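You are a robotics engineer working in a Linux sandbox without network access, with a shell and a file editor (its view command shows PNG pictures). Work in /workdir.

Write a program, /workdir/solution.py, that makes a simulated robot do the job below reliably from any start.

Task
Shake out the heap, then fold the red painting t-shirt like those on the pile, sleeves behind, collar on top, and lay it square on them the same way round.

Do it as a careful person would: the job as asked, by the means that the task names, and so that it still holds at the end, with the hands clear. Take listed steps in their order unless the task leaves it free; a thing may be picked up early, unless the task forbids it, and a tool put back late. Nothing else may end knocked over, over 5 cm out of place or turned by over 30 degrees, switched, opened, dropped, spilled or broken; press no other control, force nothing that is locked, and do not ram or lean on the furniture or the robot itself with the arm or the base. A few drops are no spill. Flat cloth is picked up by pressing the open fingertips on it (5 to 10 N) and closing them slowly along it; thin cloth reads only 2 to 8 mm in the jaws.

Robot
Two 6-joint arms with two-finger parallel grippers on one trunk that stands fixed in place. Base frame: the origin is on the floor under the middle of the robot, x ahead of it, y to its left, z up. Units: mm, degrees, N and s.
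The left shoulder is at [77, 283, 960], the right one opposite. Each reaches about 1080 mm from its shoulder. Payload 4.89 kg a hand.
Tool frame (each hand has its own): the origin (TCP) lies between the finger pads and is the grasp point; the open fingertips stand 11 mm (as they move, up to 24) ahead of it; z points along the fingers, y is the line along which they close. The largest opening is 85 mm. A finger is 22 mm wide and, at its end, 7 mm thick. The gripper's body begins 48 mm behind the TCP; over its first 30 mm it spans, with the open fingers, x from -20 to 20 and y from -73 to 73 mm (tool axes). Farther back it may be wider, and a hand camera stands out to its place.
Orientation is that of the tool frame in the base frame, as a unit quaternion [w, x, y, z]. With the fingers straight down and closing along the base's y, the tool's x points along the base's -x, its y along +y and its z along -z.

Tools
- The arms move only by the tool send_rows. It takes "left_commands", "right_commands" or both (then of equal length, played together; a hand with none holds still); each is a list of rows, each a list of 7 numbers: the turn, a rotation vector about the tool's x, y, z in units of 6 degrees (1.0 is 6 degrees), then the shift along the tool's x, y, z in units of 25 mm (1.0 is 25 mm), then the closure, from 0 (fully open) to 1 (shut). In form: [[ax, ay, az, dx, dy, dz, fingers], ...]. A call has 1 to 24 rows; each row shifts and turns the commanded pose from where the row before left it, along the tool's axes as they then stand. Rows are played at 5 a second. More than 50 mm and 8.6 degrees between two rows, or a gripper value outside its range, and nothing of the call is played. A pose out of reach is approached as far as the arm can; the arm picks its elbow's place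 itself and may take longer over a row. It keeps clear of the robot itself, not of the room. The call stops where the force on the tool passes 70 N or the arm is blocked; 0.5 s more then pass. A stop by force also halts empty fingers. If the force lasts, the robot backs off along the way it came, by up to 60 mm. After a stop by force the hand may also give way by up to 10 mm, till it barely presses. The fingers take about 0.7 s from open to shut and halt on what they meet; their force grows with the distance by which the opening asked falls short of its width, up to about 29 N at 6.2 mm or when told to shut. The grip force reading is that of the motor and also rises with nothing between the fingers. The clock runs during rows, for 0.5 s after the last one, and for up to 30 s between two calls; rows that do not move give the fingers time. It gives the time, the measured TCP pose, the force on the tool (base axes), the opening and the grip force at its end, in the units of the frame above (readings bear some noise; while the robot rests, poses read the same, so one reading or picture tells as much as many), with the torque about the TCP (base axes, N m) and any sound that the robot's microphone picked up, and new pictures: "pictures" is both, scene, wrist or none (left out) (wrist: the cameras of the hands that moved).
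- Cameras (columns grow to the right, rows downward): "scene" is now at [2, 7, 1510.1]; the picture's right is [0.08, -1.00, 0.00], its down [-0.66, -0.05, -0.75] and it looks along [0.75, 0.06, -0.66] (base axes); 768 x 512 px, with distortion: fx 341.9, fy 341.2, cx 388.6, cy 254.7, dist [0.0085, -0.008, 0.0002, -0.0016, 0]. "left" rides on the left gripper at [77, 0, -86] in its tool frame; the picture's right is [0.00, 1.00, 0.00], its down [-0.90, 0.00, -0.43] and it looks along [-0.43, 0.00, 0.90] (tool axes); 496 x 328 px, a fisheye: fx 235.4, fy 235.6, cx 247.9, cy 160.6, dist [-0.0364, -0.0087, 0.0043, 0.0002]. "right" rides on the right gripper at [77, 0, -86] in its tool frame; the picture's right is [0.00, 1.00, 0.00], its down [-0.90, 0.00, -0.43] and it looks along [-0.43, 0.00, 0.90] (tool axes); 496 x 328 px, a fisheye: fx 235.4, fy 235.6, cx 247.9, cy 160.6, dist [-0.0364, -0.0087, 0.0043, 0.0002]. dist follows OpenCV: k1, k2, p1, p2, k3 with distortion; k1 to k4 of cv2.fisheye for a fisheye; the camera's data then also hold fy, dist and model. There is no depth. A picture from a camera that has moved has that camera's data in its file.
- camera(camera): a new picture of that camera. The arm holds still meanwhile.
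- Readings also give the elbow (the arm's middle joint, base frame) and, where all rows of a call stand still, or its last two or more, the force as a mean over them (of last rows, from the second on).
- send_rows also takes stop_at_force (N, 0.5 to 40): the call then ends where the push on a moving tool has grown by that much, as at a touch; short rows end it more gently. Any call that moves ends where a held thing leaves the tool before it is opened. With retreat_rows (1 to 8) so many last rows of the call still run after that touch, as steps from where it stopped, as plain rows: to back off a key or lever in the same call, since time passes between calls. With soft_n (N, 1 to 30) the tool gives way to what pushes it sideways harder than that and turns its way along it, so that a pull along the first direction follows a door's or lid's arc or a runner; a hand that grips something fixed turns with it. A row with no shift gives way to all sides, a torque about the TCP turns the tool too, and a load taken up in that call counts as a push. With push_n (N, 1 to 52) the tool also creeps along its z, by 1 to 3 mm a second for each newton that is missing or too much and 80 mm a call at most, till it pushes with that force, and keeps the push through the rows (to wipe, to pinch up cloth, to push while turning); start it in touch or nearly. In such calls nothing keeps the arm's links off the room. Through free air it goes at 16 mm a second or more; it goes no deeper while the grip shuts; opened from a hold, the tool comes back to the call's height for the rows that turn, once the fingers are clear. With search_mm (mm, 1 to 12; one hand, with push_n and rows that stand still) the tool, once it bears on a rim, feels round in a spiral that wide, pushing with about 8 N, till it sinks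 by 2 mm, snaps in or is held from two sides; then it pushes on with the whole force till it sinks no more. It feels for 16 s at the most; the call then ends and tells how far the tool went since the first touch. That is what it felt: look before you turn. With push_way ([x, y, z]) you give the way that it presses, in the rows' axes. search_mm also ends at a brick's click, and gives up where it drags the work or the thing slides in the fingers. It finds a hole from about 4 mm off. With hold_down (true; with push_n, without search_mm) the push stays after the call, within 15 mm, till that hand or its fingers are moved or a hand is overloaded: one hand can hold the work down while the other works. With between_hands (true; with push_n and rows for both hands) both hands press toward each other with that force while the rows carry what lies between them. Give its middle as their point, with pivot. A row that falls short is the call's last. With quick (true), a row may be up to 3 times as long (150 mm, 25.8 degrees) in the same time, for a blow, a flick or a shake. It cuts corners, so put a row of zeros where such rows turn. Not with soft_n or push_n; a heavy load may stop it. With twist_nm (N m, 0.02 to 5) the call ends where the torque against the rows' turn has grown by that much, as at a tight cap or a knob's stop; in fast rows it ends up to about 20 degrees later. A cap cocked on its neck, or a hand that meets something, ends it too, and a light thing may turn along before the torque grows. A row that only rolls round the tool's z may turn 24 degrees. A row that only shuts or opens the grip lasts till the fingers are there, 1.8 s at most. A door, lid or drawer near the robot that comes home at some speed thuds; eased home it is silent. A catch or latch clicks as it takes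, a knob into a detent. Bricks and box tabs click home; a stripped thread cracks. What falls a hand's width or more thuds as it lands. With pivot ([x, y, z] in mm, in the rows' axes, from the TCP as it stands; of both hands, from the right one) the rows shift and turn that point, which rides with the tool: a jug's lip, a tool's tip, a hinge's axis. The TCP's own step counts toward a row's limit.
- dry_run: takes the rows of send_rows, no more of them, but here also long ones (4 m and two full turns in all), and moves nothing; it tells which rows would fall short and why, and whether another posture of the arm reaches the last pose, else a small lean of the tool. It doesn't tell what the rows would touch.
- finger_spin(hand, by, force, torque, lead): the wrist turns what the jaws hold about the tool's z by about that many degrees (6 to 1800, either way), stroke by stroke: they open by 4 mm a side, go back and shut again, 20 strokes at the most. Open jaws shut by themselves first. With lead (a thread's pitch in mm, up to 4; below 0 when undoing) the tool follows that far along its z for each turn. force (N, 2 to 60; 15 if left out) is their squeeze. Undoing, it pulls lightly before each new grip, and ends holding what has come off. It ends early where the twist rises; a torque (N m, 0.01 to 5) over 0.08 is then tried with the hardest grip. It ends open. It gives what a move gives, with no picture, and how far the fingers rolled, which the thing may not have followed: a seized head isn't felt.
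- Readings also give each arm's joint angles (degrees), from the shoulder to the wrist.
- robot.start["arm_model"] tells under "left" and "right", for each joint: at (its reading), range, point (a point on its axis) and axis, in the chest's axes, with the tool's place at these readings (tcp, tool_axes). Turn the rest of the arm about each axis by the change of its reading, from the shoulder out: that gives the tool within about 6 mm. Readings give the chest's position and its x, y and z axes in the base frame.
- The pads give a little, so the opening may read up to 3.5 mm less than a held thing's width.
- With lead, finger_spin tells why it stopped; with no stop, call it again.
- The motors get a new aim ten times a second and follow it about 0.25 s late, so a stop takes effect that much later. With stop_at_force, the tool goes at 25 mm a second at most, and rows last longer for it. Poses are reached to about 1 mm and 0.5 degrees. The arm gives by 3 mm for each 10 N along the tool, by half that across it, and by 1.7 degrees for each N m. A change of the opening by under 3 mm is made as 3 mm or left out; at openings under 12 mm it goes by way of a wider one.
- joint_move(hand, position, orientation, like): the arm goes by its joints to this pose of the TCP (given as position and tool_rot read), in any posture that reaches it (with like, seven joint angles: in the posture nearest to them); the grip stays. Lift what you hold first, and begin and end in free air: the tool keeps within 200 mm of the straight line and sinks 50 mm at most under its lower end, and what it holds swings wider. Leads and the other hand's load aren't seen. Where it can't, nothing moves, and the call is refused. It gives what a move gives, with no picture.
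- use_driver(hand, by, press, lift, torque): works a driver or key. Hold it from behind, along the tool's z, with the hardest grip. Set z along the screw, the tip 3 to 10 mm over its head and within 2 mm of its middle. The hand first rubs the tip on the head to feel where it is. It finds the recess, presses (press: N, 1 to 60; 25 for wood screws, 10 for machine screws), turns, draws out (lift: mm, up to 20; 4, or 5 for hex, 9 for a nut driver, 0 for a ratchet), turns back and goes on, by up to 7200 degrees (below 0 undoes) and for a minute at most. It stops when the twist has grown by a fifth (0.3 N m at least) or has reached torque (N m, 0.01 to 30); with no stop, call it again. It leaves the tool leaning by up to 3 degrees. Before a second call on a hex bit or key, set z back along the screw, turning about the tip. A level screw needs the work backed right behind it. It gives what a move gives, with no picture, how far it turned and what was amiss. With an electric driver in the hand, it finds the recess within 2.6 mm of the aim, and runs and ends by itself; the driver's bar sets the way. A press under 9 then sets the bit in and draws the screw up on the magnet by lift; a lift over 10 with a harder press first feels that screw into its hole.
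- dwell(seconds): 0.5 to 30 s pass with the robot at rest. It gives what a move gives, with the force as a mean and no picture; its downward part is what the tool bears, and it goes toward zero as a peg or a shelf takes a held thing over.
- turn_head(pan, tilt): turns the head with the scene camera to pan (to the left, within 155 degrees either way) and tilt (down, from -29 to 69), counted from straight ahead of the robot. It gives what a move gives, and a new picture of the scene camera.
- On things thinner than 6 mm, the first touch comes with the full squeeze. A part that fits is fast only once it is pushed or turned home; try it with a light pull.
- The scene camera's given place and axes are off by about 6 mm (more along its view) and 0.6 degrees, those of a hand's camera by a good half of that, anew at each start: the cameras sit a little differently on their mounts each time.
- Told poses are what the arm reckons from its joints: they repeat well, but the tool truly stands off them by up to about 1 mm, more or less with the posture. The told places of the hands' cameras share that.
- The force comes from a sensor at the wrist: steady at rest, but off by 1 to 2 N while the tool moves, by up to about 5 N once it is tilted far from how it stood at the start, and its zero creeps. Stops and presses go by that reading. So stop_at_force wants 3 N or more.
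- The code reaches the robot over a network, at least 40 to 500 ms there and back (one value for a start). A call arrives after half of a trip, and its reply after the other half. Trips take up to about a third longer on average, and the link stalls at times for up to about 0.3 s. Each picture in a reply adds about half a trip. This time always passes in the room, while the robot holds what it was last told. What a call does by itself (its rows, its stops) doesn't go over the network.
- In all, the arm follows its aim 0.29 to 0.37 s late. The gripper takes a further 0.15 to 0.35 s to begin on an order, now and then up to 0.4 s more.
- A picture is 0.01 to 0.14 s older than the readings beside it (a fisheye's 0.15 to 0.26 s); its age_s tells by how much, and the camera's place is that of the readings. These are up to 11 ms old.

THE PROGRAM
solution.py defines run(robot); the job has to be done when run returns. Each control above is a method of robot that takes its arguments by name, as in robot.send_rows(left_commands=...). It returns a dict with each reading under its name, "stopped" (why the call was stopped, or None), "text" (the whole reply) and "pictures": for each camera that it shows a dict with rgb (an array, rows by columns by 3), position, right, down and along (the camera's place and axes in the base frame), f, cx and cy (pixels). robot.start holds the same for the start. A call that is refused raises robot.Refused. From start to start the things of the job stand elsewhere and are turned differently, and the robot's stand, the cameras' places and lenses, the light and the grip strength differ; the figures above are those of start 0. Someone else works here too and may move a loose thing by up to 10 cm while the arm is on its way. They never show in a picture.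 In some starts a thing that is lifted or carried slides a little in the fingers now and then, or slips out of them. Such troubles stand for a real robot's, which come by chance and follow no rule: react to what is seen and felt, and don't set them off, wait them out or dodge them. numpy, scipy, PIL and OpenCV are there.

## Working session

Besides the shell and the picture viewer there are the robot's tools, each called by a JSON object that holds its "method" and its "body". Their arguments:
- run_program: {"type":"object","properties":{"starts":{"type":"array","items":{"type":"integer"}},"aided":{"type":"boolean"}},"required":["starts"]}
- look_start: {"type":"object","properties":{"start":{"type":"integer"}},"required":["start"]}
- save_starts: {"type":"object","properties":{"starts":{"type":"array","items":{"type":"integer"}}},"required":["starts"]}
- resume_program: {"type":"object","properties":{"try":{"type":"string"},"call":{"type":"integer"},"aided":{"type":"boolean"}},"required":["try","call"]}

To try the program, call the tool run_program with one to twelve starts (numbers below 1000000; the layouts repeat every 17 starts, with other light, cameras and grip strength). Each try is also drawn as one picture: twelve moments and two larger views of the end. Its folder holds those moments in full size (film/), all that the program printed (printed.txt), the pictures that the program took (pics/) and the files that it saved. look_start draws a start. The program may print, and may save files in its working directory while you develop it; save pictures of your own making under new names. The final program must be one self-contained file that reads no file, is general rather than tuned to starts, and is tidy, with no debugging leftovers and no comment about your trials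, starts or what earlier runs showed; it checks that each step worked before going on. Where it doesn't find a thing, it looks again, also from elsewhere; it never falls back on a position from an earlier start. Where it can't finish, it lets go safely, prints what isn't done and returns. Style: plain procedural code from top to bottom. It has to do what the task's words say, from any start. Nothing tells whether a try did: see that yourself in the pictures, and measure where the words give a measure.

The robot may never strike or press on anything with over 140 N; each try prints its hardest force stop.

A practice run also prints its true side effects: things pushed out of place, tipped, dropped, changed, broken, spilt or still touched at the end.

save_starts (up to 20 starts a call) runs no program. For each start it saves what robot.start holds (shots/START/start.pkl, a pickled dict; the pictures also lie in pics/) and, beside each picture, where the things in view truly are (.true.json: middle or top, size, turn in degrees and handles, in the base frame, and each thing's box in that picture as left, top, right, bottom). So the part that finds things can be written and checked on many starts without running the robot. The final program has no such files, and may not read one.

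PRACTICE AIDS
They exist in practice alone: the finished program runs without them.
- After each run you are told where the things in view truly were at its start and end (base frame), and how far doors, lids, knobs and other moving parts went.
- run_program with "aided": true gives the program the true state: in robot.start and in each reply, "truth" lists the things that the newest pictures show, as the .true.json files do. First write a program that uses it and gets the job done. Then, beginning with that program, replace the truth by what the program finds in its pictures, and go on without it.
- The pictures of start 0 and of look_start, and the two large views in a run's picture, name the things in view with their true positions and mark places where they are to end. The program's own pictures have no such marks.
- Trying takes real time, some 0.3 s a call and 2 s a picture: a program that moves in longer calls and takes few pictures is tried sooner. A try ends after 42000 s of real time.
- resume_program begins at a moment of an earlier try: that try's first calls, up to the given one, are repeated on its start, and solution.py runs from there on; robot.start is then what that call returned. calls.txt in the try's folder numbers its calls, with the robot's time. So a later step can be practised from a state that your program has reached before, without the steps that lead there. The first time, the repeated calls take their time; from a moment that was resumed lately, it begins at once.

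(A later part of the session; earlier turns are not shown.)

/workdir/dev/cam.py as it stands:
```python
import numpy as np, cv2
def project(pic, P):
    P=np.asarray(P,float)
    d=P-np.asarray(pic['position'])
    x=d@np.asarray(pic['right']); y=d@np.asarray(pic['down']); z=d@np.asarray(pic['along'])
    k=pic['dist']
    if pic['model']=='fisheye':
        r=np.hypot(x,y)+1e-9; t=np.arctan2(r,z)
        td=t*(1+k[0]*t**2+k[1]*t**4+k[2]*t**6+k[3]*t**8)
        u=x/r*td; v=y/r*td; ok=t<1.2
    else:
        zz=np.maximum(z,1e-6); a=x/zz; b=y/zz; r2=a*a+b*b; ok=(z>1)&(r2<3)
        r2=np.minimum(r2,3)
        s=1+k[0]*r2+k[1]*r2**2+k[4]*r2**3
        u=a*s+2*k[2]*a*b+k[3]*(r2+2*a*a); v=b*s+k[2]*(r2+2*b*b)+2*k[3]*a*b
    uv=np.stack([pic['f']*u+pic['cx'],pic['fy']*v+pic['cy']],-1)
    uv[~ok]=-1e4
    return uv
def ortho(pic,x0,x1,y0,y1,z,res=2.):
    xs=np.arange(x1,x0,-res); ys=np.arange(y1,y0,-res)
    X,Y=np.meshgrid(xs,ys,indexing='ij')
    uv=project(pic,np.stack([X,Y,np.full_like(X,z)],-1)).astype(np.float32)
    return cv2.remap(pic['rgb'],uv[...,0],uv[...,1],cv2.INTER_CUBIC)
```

View /tmp/m.png

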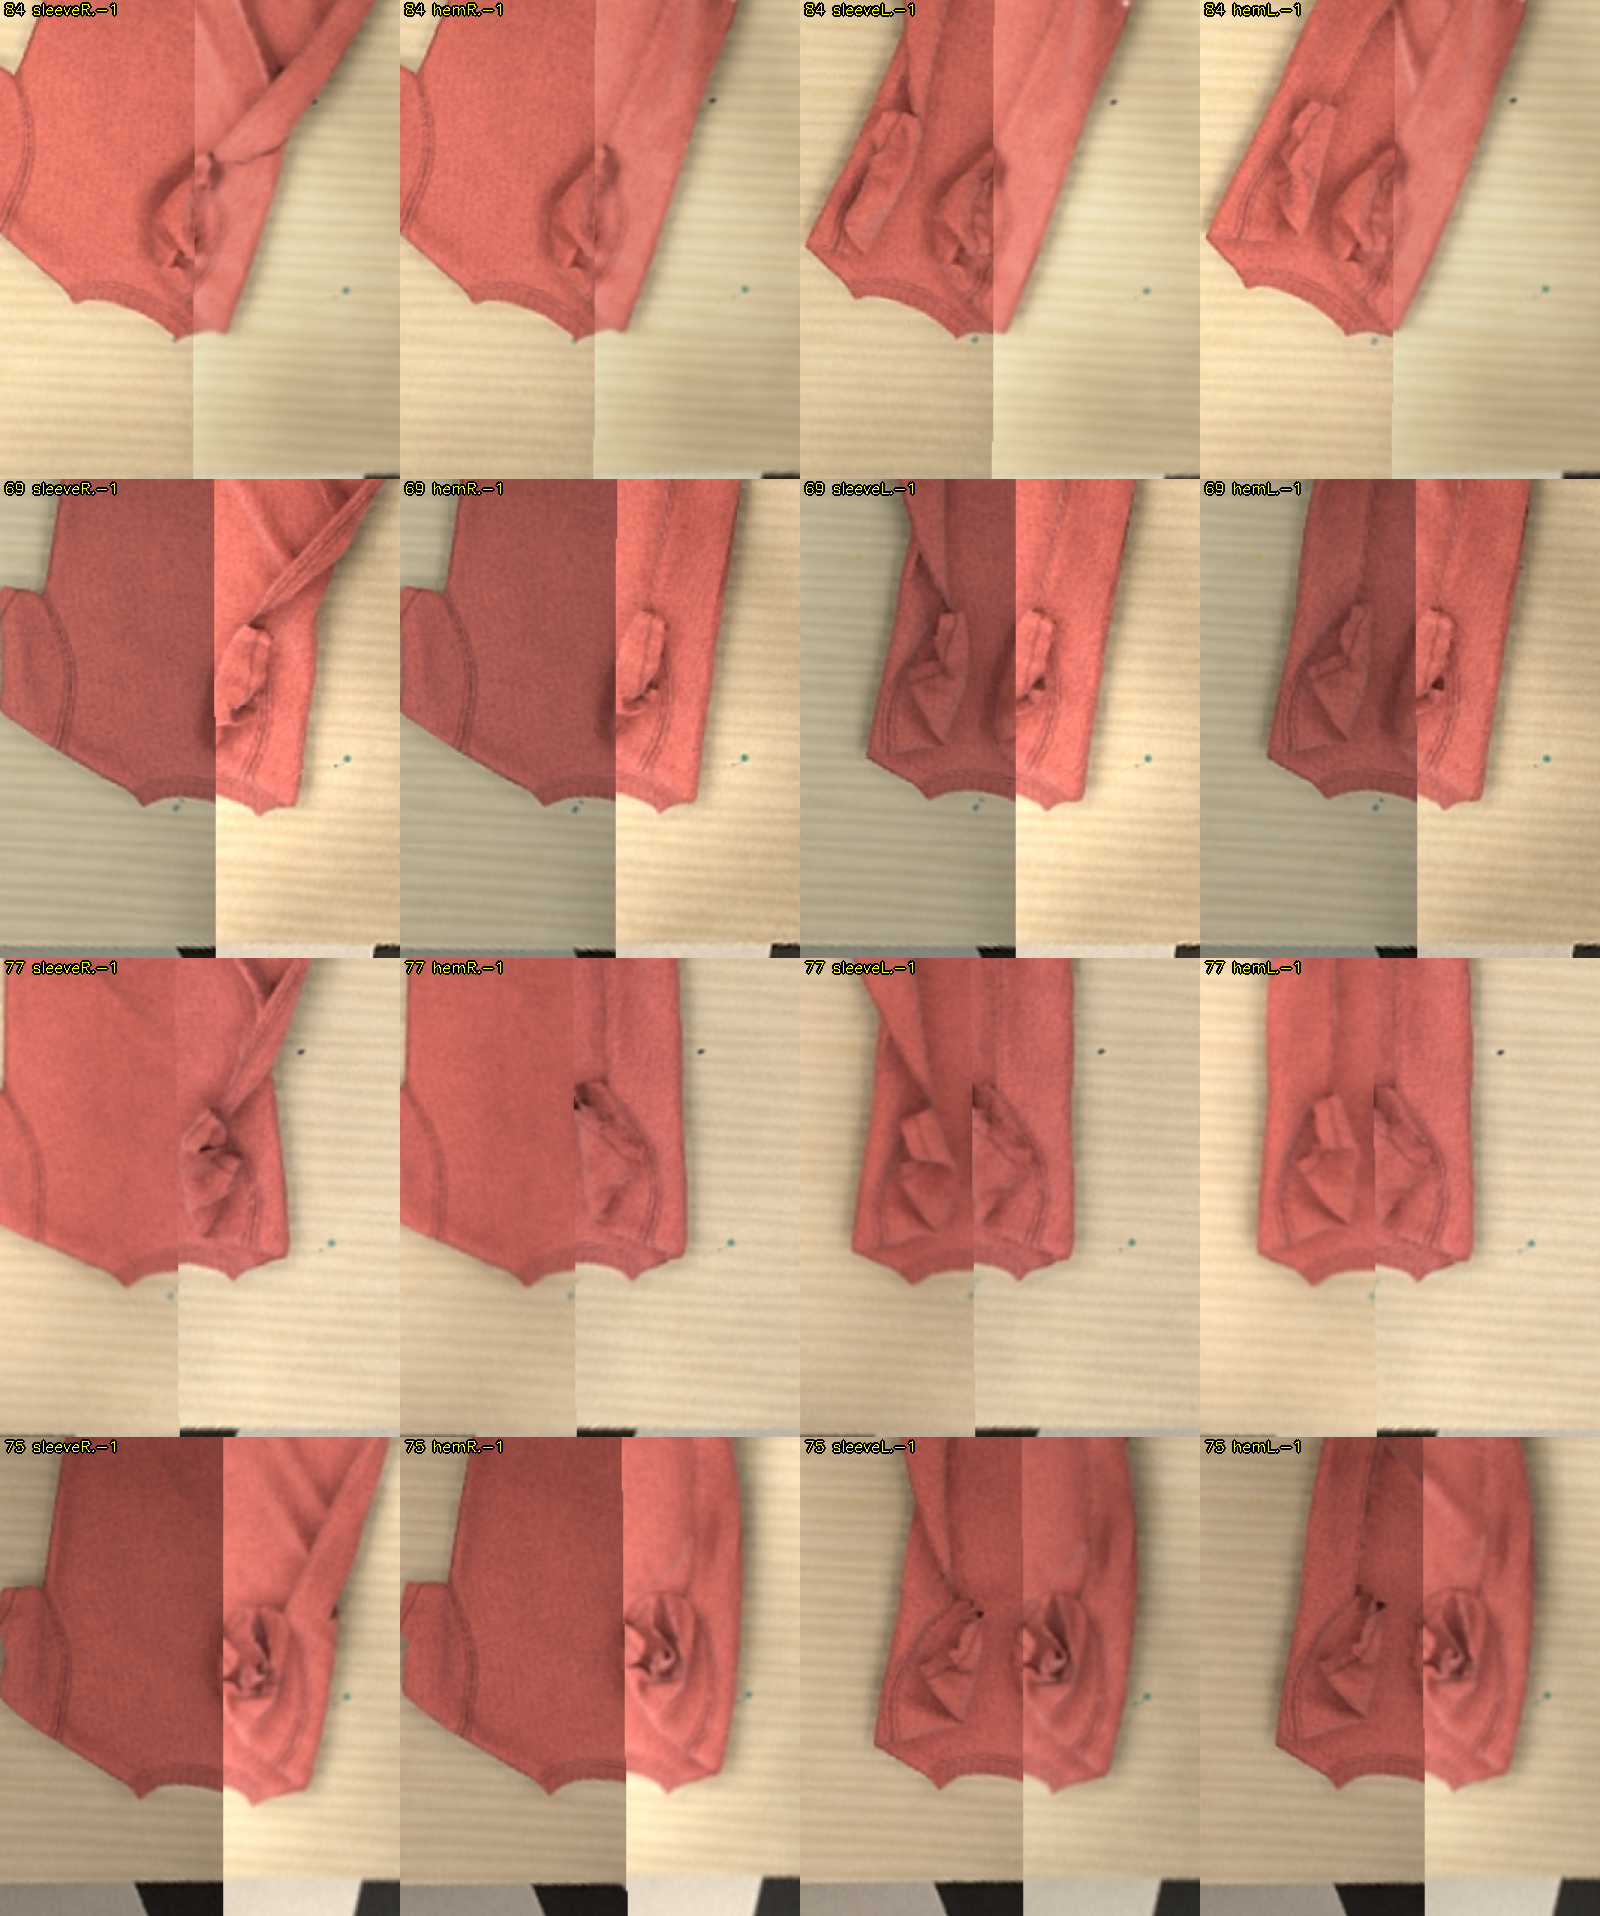

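```bash
cd /workdir/dev; sed -n '/^def fold_side(/,/^def fold_in_half/p' c_steps_012.py | cut -c1-190; sed -n '/^def turn_over/,/^# ---/p' c_steps_012.py | cut -c1-190; cat v_012.py; grep "^OPT" z_dev_012.py; for r in 012_start69 012_start77 013_start89 013_start97; do echo $r; grep "sleeveR\|^lay\|^pose" ../runs/$r/log.txt | grep -B1 -A12 -m1 sleeveR | cut -c1-140; done
```

```text
def fold_side(cloth, shape, side, part):
    """Fold the sleeve or the hem of one side of the shirt onto its back."""
    neck, angle, size, slices = shape
    ahead, outward = way(angle), way(angle + 90.0 * side)
    fold = S['pile']['width'] / 2 + OPT['fold']
    if part == 'sleeve':
        tip = corner(cloth & ~beyond(neck + ahead * size * 0.55, angle), angle + OPT['sleeve_dir'] * side)[0]
        start = tip - outward * OPT['sleeve_in'] + ahead * np.clip(140.0 - (tip - neck) @ ahead, -OPT['sleeve_mid'], OPT['sleeve_mid'])
        end = start + outward * (2 * fold + OPT['sleeve_w'] - (tip + start - 2 * neck) @ outward) - ahead * OPT['sleeve_back']
        end += ahead * max(OPT['sleeve_d'] - (end - neck) @ ahead, 0.0)
    else:
        tip = corner(cloth & beyond(neck + ahead * size * 0.7, angle), angle + 55.0 * side)[0]
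        start = tip - outward * 13.0 - ahead * 22.0
        end = neck + ahead * (size - 22.0) + outward * (2 * fold + 7.0 - np.median(slices[-12:, 1] - slices[-12:, 2]) / 2)
    inside = max(18.0 - start[1], 0.0) / abs(outward[1])
    start, end = start - outward * inside, end + outward * inside

    def strain(hand):
        reaches = np.array([distance(hand, start), distance(hand, end - outward * 170.0)])
        return np.sum(np.maximum(reaches - 870.0, 0.0) + 10.0 * np.maximum(310.0 - reaches, 0.0) + 0.1 * abs(reaches - 600.0))

    dev_mark(part + 'RL'[side > 0])  #dev
    hand = min(HANDS, key=strain)
    other = dict(right=parked()) if hand == 'left' else dict(left=(np.array([pose('left')[0][0] - 40.0, max(start[1] + 280.0, end[1] + 380.0), 300.0]),))
    aside = pinch(cloth, {hand: (start, angle + 90.0)}, gap=OPT['sleeve_gap'] if part == 'sleeve' else 45.0, **other)
    legs = turn_over({hand: end}, angle - 90.0 * side, 22.0 + 0.2 * length(end - start), aside, 17.0)
    return survey(neck + ahead * size / 2, *legs, level=8.0)[0]


def near_corners(cloth, origin, angle, half, inset):
    """For each hand, a point this far inside the cloth's near end and half to the side of its middle."""
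    ahead, left = way(angle), way(angle + 90.0)
    cells = points(cloth) - origin
    return {hand: origin + left * SIDE[hand] * half +
            ahead * (np.percentile(cells[abs(cells @ left - SIDE[hand] * half) < 12.0] @ ahead, 1.0) + inset) for hand in HANDS}


def fold_in_half(cloth, angle):
def turn_over(ends, toward, height, aside, level, tilt=35.0, stroke=28.0):
    """Legs that carry the held edges over in an arc to their ends and leave them there."""
    finals = laying_poses(ends, toward, {hand: yaw_of(hand) - 2.0 * aside[hand] for hand in ends}, level, tilt, stroke)
    legs = []
    for t in np.arange(1, 10) / 9:
        s = 0.5 * t + 0.25 * (1 - np.cos(np.pi * t))
        legs.append(dict(step=100))
        for hand, (place, rot) in finals.items():
            start = pose(hand)
            turning = Slerp([0, 1], Rotation.concatenate([start[1], rot]))
            legs[-1][hand] = (start[0] + (place - start[0]) * s + UP * height * max(np.sin(np.pi * t), 0.0) ** 0.8, turning(s))
    return legs + stroke_and_leave(finals, way(toward) * stroke)


# ---------------------------------------------------------------- sliding the pile
VARIANTS={
68:dict(draw_path=FULL,lays=[1]),
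69:dict(draw_path=MID,lays=[2],sleeve_dir=70.),
71:dict(draw_path=LOW,draw_step=100.,lays=[1],sleeve_in=12.,sleeve_gap=40.),
72:dict(draw_path=MID,draw_step=90.,lays=[2],sleeve_dir=125.),
73:dict(draw_path=FULL,sleeve_mid=60.,half_stroke=45.),
75:dict(draw_path=MID,sleeve_dir=70.,sleeve_in=12.,sleeve_gap=40.,draw_stroke=0.,half_spread=8.),
76:dict(draw_path=LOW,draw_step=100.,sleeve_dir=125.,sleeve_in=14.,half_stroke=12.),
77:dict(draw_path=FULL,draw_step=70.,sleeve_mid=60.,sleeve_in=12.,sleeve_gap=40.,draw_spread=8.),
78:dict(draw_path=MID,draw_step=90.,shake=False,lays=[1],draw_in=12.,draw_gap=60.),
79:dict(draw_path=MID,shake=False,lays=[2],half_in=12.,half_gap=60.),
82:dict(draw_path=MID,sleeve_dir=70.,draw_spread=8.,draw_stroke=30.),
84:dict(draw_path=LOW,draw_step=60.,sleeve_mid=60.,half_spread=8.,draw_stroke=0.)}
OPT=dict(span=385.0,half=14.0,pt=8.0,ps=40.0,push_pics='both',pace=70,shake=True,fold=13.0,sleeve_d=65.0,
012_start69
pose left [289.  61.] aside, lean (0.0, 0)
#41 sleeveR send6 real 4335 sim 147.9 l:[291, 61, 137] g44.9 f0.1 F[0, 0, 0] r:[183, -376, 271] g85.1 f0.0 F[0, 0, 0]  
#42 sleeveR send3 real 4346 sim 149.3 l:[281, 63, 28] g44.9 f0.1 F[0, 0, 0] r:[184, -376, 272] g85.1 f0.1 F[0, 0, 0]  
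#43 sleeveR send1P real 4405 sim 151.8 l:[282, 62, 29] g4.8 f17.3 F[0, -1, 6] r:[184, -376, 272] g85.1 f0.0 F[0, 0, 0]  
lay left [300. 210.] fingers [-0.09 -0.57 -0.82]
#44 sleeveR send20 real 4535 sim 157.1 l:[393, 382, 311] g85.1 f0.1 F[0, 0, 0] r:[393, 107, 309] g85.1 f0.0 F[0, 0, 0]  
pose left [549.  59.] aside, lean (0.0, 0)
lay left [595. 151.] fingers [-0.09 -0.57 -0.82]
pose left [352. 440.] aside, lean (0.0, 0)
lay left [321. 316.] fingers [ 0.09  0.57 -0.82]
pose left [599. 371.] aside, lean (0.0, 0)
lay left [614. 276.] fingers [ 0.09  0.57 -0.82]
pose left [213. 368.] aside, lean (0.0, 9)
pose right [177. 200.] aside, lean (0.0, 9)
012_start77
pose right [297.  80.] aside, lean (0.0, 0)
#43 sleeveR send6 real 3709 sim 153.5 l:[361, 620, 300] g85.2 f0.2 F[0, 0, -1] r:[297, 81, 139] g40.5 f0.0 F[0, 0, 0]  
#44 sleeveR send3 real 3725 sim 154.9 l:[361, 620, 300] g85.2 f0.2 F[1, 0, -1] r:[299, 89, 29] g40.5 f0.3 F[0, -1, 4]  
#45 sleeveR send1P real 3770 sim 156.4 l:[361, 620, 300] g85.2 f0.0 F[1, 0, -1] r:[299, 91, 30] g4.0 f42.6 F[1, 0, 6]  
lay right [286. 240.] fingers [-0.   -0.57 -0.82]
#46 sleeveR send20 real 3919 sim 161.8 l:[397, 426, 309] g85.2 f0.0 F[0, 1, -1] r:[398, 149, 311] g85.2 f0.1 F[0, 0, 0]  
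pose right [571. 133.] aside, lean (0.0, 0)
lay right [616. 229.] fingers [-0.   -0.34 -0.94]
pose right [300. 499.] aside, lean (0.0, 0)
lay right [287. 336.] fingers [ 0.    0.57 -0.82]
pose right [571. 437.] aside, lean (0.0, 0)
lay right [617. 344.] fingers [ 0.    0.57 -0.82]
pose left [198. 381.] aside, lean (0.0, 9)
pose right [194. 209.] aside, lean (0.0, 9)
013_start89
pose left [213.  65.] aside, lean (0.0, 0)
#42 sleeveR send6 real 3809 sim 122.1 l:[214, 65, 135] g45.1 f0.1 F[0, 0, 0] r:[226, -345, 270] g85.2 f0.1 F[0, 0, 0]  
#43 sleeveR send3 real 3825 sim 124.1 l:[221, 69, 28] g45.6 f0.8 F[0, -1, 4] r:[226, -345, 270] g85.2 f0.2 F[0, 0, 0]  
#44 sleeveR send4 real 3916 sim 126.9 l:[222, 69, 30] g5.5 f29.4 F[0, 0, 6] r:[226, -345, 270] g85.2 f0.1 F[0, 0, 0]  
lay left [200. 192.] fingers [ 0.   -0.57 -0.82]
#45 sleeveR send9 real 4038 sim 129.9 l:[199, 206, 51] g5.2 f27.6 F[-1, 0, 0] r:[227, -345, 270] g85.2 f0.0 F[0, 1, 0]  
#46 sleeveR send11 real 4157 sim 134.7 l:[365, 393, 307] g85.2 f0.1 F[0, -1, 0] r:[366, 115, 308] g85.2 f0.0 F[0, 0, 0]  
pose left [535.  93.] aside, lean (0.0, 0)
lay left [578. 187.] fingers [ 0.   -0.57 -0.82]
pose left [229. 429.] aside, lean (0.0, 0)
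lay left [218. 325.] fingers [-0.    0.57 -0.82]
pose left [541. 412.] aside, lean (0.0, 0)
lay left [577. 325.] fingers [-0.    0.57 -0.82]
pose left [158. 345.] aside, lean (0.0, 9)
013_start97
pose left [227.  57.] aside, lean (0.0, 0)
#42 sleeveR send6 real 3770 sim 120.5 l:[228, 56, 136] g45.2 f0.0 F[0, 0, 0] r:[233, -339, 270] g85.2 f0.1 F[0, 0, 0]  
#43 sleeveR send4 real 3789 sim 122.5 l:[231, 73, 27] g45.6 f0.5 F[-1, 0, 4] r:[234, -339, 270] g85.2 f0.0 F[0, 0, 0]  
#44 sleeveR send4 real 3910 sim 125.8 l:[231, 73, 30] g5.3 f21.5 F[1, 2, 7] r:[234, -339, 270] g85.2 f0.1 F[0, 0, 0]  
lay left [234. 200.] fingers [-0.07 -0.57 -0.82]
#45 sleeveR send9 real 4033 sim 128.6 l:[234, 214, 50] g4.8 f22.3 F[1, 1, 2] r:[234, -339, 270] g85.2 f0.0 F[0, 0, 0]  
#46 sleeveR send11 real 4104 sim 132.3 l:[385, 371, 310] g85.2 f0.1 F[0, 0, 0] r:[387, 94, 307] g85.2 f0.2 F[0, -1, 0]  
pose left [540.  47.] aside, lean (0.0, 0)
lay left [593. 143.] fingers [-0.07 -0.57 -0.82]
pose left [259. 428.] aside, lean (0.0, 0)
lay left [233. 320.] fingers [ 0.07  0.57 -0.82]
pose left [588. 362.] aside, lean (0.0, 0)
lay left [609. 268.] fingers [ 0.07  0.57 -0.82]
pose left [195. 353.] aside, lean (0.0, 9)
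```

```bash
cd /workdir/dev; python3 ov.py b=0,480,60,460 013 4 400 10 sleeveR.-1,hemR.-1,sleeveL.-1,hemL.-1 89 87 97
```

```text
(no output)
```

View /tmp/m.png

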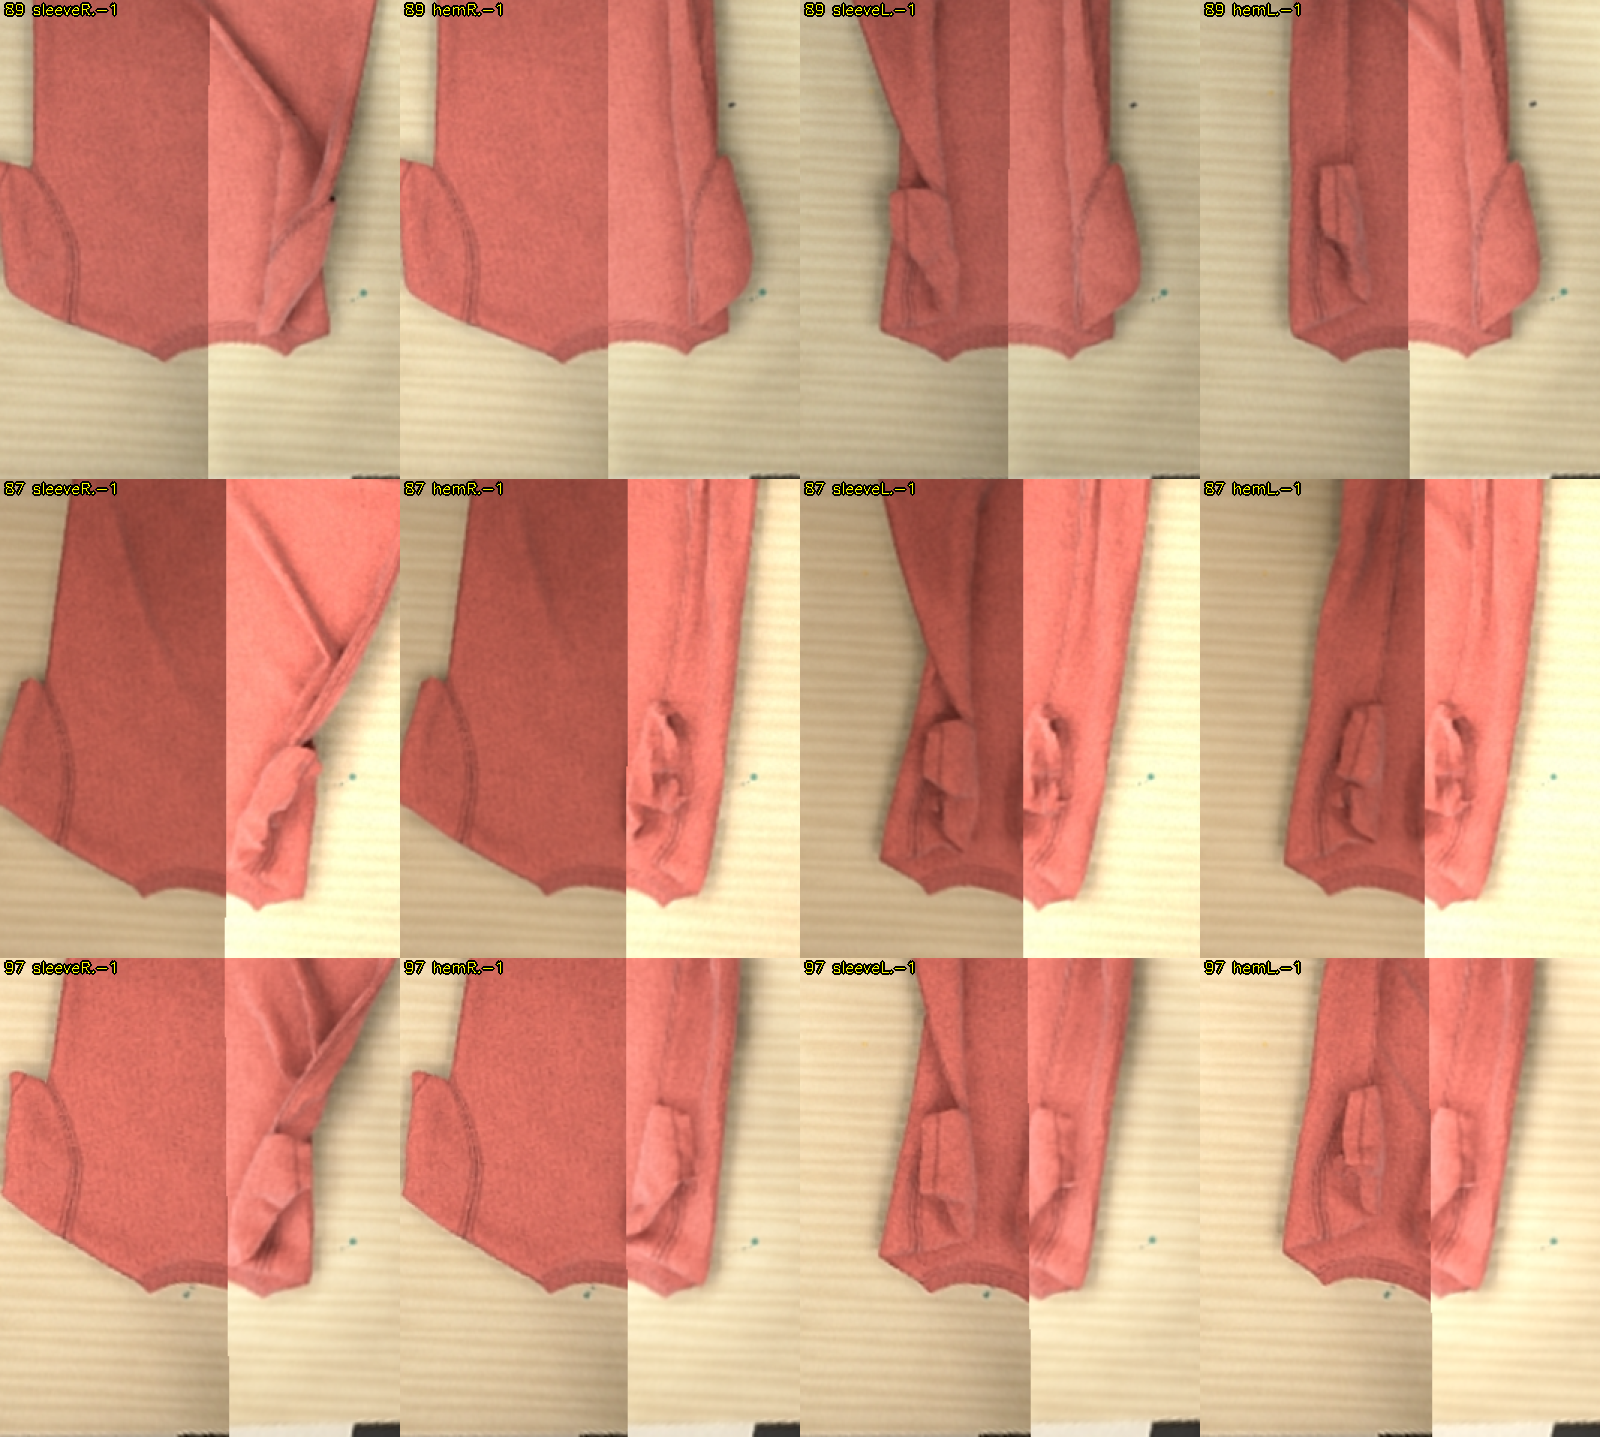

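```bash
cd /workdir/dev; for s in 94 91 93 90 87; do echo; echo == $s; ls ../runs/013_start$s/*.pkl | xargs -n1 basename | sed 's/.pkl//;s/^k0*//' | tr '\n' ' '; done; echo; grep -v "^#\|^   [TP]\|^pose\|^     [LR]\|guard" ../runs/013_start94/log.txt | sed -n 6,70p | cut -c1-110
```

```text
== 94
1_start 3_start 8_start 9_heap 10_heap 18_rope 19_rope 26_heap 27_heap 33_rope 34_heap 42_rope 43_rope 45_heap 46_heap 53_rope 54_heap 62_rope 63_rope 69_diag 70_diag 74_flat 75_flat 76_flat 78_flat 79_flat 86_sleeves 87_sleeves 91_flat 92_flat 93_flat 95_flat 96_flat 
== 91
1_start 3_start 8_start 9_heap 10_heap 19_rope 20_rope 24_heap 25_heap 35_rope 36_heap 44_rope 45_rope 51_diag 52_diag 60_sleeves 61_sleeves 68_sleeves 69_heap 76_rope 77_rope 84_diag 85_diag 93_sleeves 94_sleeves 
== 93
1_start 3_start 8_start 9_heap 10_heap 18_rope 19_rope 24_heap 25_heap 32_rope 33_heap 40_rope 41_rope 48_diag 49_diag 55_heap 56_heap 62_rope 63_heap 70_rope 71_rope 78_diag 79_diag 
== 90
1_start 3_start 8_start 9_heap 10_heap 18_rope 19_rope 25_diag 26_diag 33_sleeves 34_sleeves 38_flat 39_flat 40_flat 42_flat 43_sleeveR 47_sleeveR 48_hemR 54_hemR 55_sleeveL 59_sleeveL 60_hemL 65_hemL 66_half 72_half 73_fetch 77_fetch 78_draw 85_draw 87_laid 88_fin 93_return 94_fin 96_heap 97_heap 103_rope 
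== 87
1_start 3_start 8_start 9_heap 10_heap 20_rope 21_rope 28_diag 29_diag 36_sleeves 37_sleeves 42_flat 43_flat 44_flat 46_flat 47_sleeveR 51_sleeveR 52_hemR 57_hemR 58_sleeveL 63_sleeveL 64_hemL 69_hemL 70_half 78_half 79_fetch 83_fetch 84_draw 91_draw 94_laid 95_fin 97_clear 98_clear 105_clear 108_return 109_heap 110_heap 111_heap 
shift 4.0 0.0 0.029
check left [337. 448.   0.] 53 dist [  5. 205. 457.  58.]
check right [89. 11.  0.] -125 dist [507. 301.  73. 462.]
shift 0.0 -2.0 0.023
shift 12.0 16.0 0.271
TROUBLE rope a move was stopped: stopped in row 4 (right hand): the force on the tool passed its limit at 70 N
shift 2.0 2.0 0.234
shift -4.0 -4.0 0.012
check left [400. 427.   0.] 40 dist [486. 214.   5. 164.]
check right [94. 12.  0.] -166 dist [ 30. 308. 511. 359.]
shift -2.0 -6.0 0.031
shift 0.0 0.0 0.544
TROUBLE rope the cloth is no longer where it was seen
shift 2.0 0.0 0.228
shift -4.0 -12.0 0.184
check left [327. 416.   0.] 63 dist [  0. 165. 399. 181.]
check right [83. 11.  0.] -133 dist [473. 418.  94. 292.]
shift -4.0 -4.0 0.022
shift 4.0 4.0 0.04
hem [388. 418.   0.] [382.   5.   0.] 413 0.92
spots 0
place (np.float64(138.02474345748055), array([140., 270.,   0.]), -8.0)
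shift 0.0 -4.0 0.018
shift -2.0 10.0 0.008
spots 0 area 180244.0
shape flat [104. 283.] -10.7 len 473 
NOT FLAT
check left [377. 490.   0.] 88 dist [ 12. 269. 518. 388.]
check right [230.  40.   0.] -118 dist [475. 536. 341. 232.]
shift 0.0 -10.0 0.038
shift 2.0 2.0 0.007
hem [419. 461.   0.] [453.  47.   0.] 415 0.93
spots 0
place (np.float64(138.02474345748055), array([140., 270.,   0.]), -8.0)
shift -2.0 -2.0 0.021
shift -2.0 2.0 0.008
spots 0 area 178880.0
shape flat [ 93. 274.] -9.0 len 479 
NOT FLAT
check left [358. 506.   0.] 95 dist [  9. 281. 525. 393.]
check right [222.  37.   0.] -116 dist [495. 538. 331. 233.]
shift -2.0 0.0 0.01
shift 2.0 2.0 0.005
```

```bash
cd /workdir/dev; python3 ov.py b=-40,680,-60,660 013 7 228 6 26,33,42,53,62,69,78 94; cp /tmp/m.png /tmp/m1.png; python3 ov.py b=-40,680,-60,660 013 7 228 6 35,44,51,60,76,84,93 91; cp /tmp/m.png /tmp/m2.png;  python3 ov.py b=-40,680,-60,660 013 7 228 6 32,40,48,55,62,70,78 93; cp /tmp/m.png /tmp/m3.png; python3 ov.py b=-40,680,-60,860 013 7 228 6 97,105,108,109,110,111 87; cp /tmp/m.png /tmp/m4.png;  python3 ov.py b=-40,680,-60,860 013 7 228 6 96,97,103 90; python3 -c "
import cv2,numpy as np
ims=[cv2.imread(f'/tmp/m{i}.png') for i in (1,2,3,4,'')]; W=max(i.shape[1] for i in ims)
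cv2.imwrite('/tmp/m.png',np.vstack([np.pad(i,((0,0),(0,W-i.shape[1]),(0,0))) for i in ims]))"; for s in 91 93 90 87; do echo == $s; grep "^check\|^hem\|^spots\|TROUBLE\|^return" ../runs/013_start$s/log.txt | tail -n 14 | cut -c1-80; done
```

```text
== 91
check left [139. 490.   0.] 82 dist [ 11. 199. 436. 328.]
check right [372. 174.   0.] -22 dist [387. 209. 263.  72.]
hem [503. 248.   0.] [442. 137.   0.] 127 0.53
check left [227. 503.   0.] 79 dist [ 87.  23. 387. 411.]
check right [500. 218.   0.] -9 dist [430. 389.  18. 305.]
hem [358. 553.   0.] [508. 161.   0.] 420 0.87
spots 11
check left [342. 475.   0.] 72 dist [344. 523. 211.   4.]
check right [43. 21.  0.] -108 dist [200.  20. 341. 541.]
hem [296. 434.   0.] [399. 149.   0.] 302 0.71
check left [121. 483.   0.] 128 dist [336. 430. 433.  11.]
check right [400. 154.   0.] -40 dist [114. 271.   7. 423.]
hem [485. 457.   0.] [499. 132.   0.] 325 1.01
spots 0
== 93
check left [295. 384.   0.] 46 dist [  5. 189. 402. 114.]
check right [12. 11.  0.] -134 dist [471. 281.  73. 376.]
TROUBLE rope the robot refused a move: the controller broke the call off; the ro
check left [288. 393.   0.] 45 dist [  5. 205. 444. 203.]
check right [13. 12.  0.] -135 dist [467. 279.  26. 278.]
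hem [425. 255.   0.] [334.  36.   0.] 237 0.8
check left [176. 498.   0.] 92 dist [  6. 271. 435. 359.]
check right [399. 143.   0.] -25 dist [413. 156. 239. 105.]
TROUBLE diag a move was stopped: stopped in row 4 (left hand): the force on the 
check left [249. 360.   0.] 48 dist [103.   9. 236. 308.]
check right [12. 11.  0.] -134 dist [411. 415. 192. 132.]
hem [295. 473.   0.] [415. 101.   0.] 390 0.87
spots 2
== 90
check left [295. 412.   0.] 51 dist [  2. 202. 441.  58.]
check right [19. 10.  0.] -118 dist [486. 290.  52. 432.]
hem [410. 322.   0.] [294. 108.   0.] 243 0.68
check left [412. 319.   0.] 22 dist [383. 133. 478.  11.]
check right [84. 22.  0.] -103 dist [472. 319.  83. 435.]
hem [428. 392.   0.] [389.  51.   0.] 343 1.0
spots 0
spots 0 area 165536.0
return: off [-34. 512.   0.] turn 31
return: off [6. 6. 0.] turn -3
TROUBLE fin forced at home
== 87
check left [305. 396.   0.] 47 dist [  3. 191. 426.  69.]
check right [12. 11.  0.] -132 dist [486. 293.  67. 416.]
hem [350. 303.   0.] [237. 107.   0.] 226 0.65
check left [353. 297.   0.] 24 dist [378. 132. 362.  12.]
check right [16. 11.  0.] -114 dist [486. 315.  93. 439.]
hem [386. 427.   0.] [380.  75.   0.] 352 1.0
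spots 0
spots 0 area 171908.0
TROUBLE fin forced at laid
return: off [ 29. 466.   0.] turn 15
return: off [6. 4. 0.] turn -3
```

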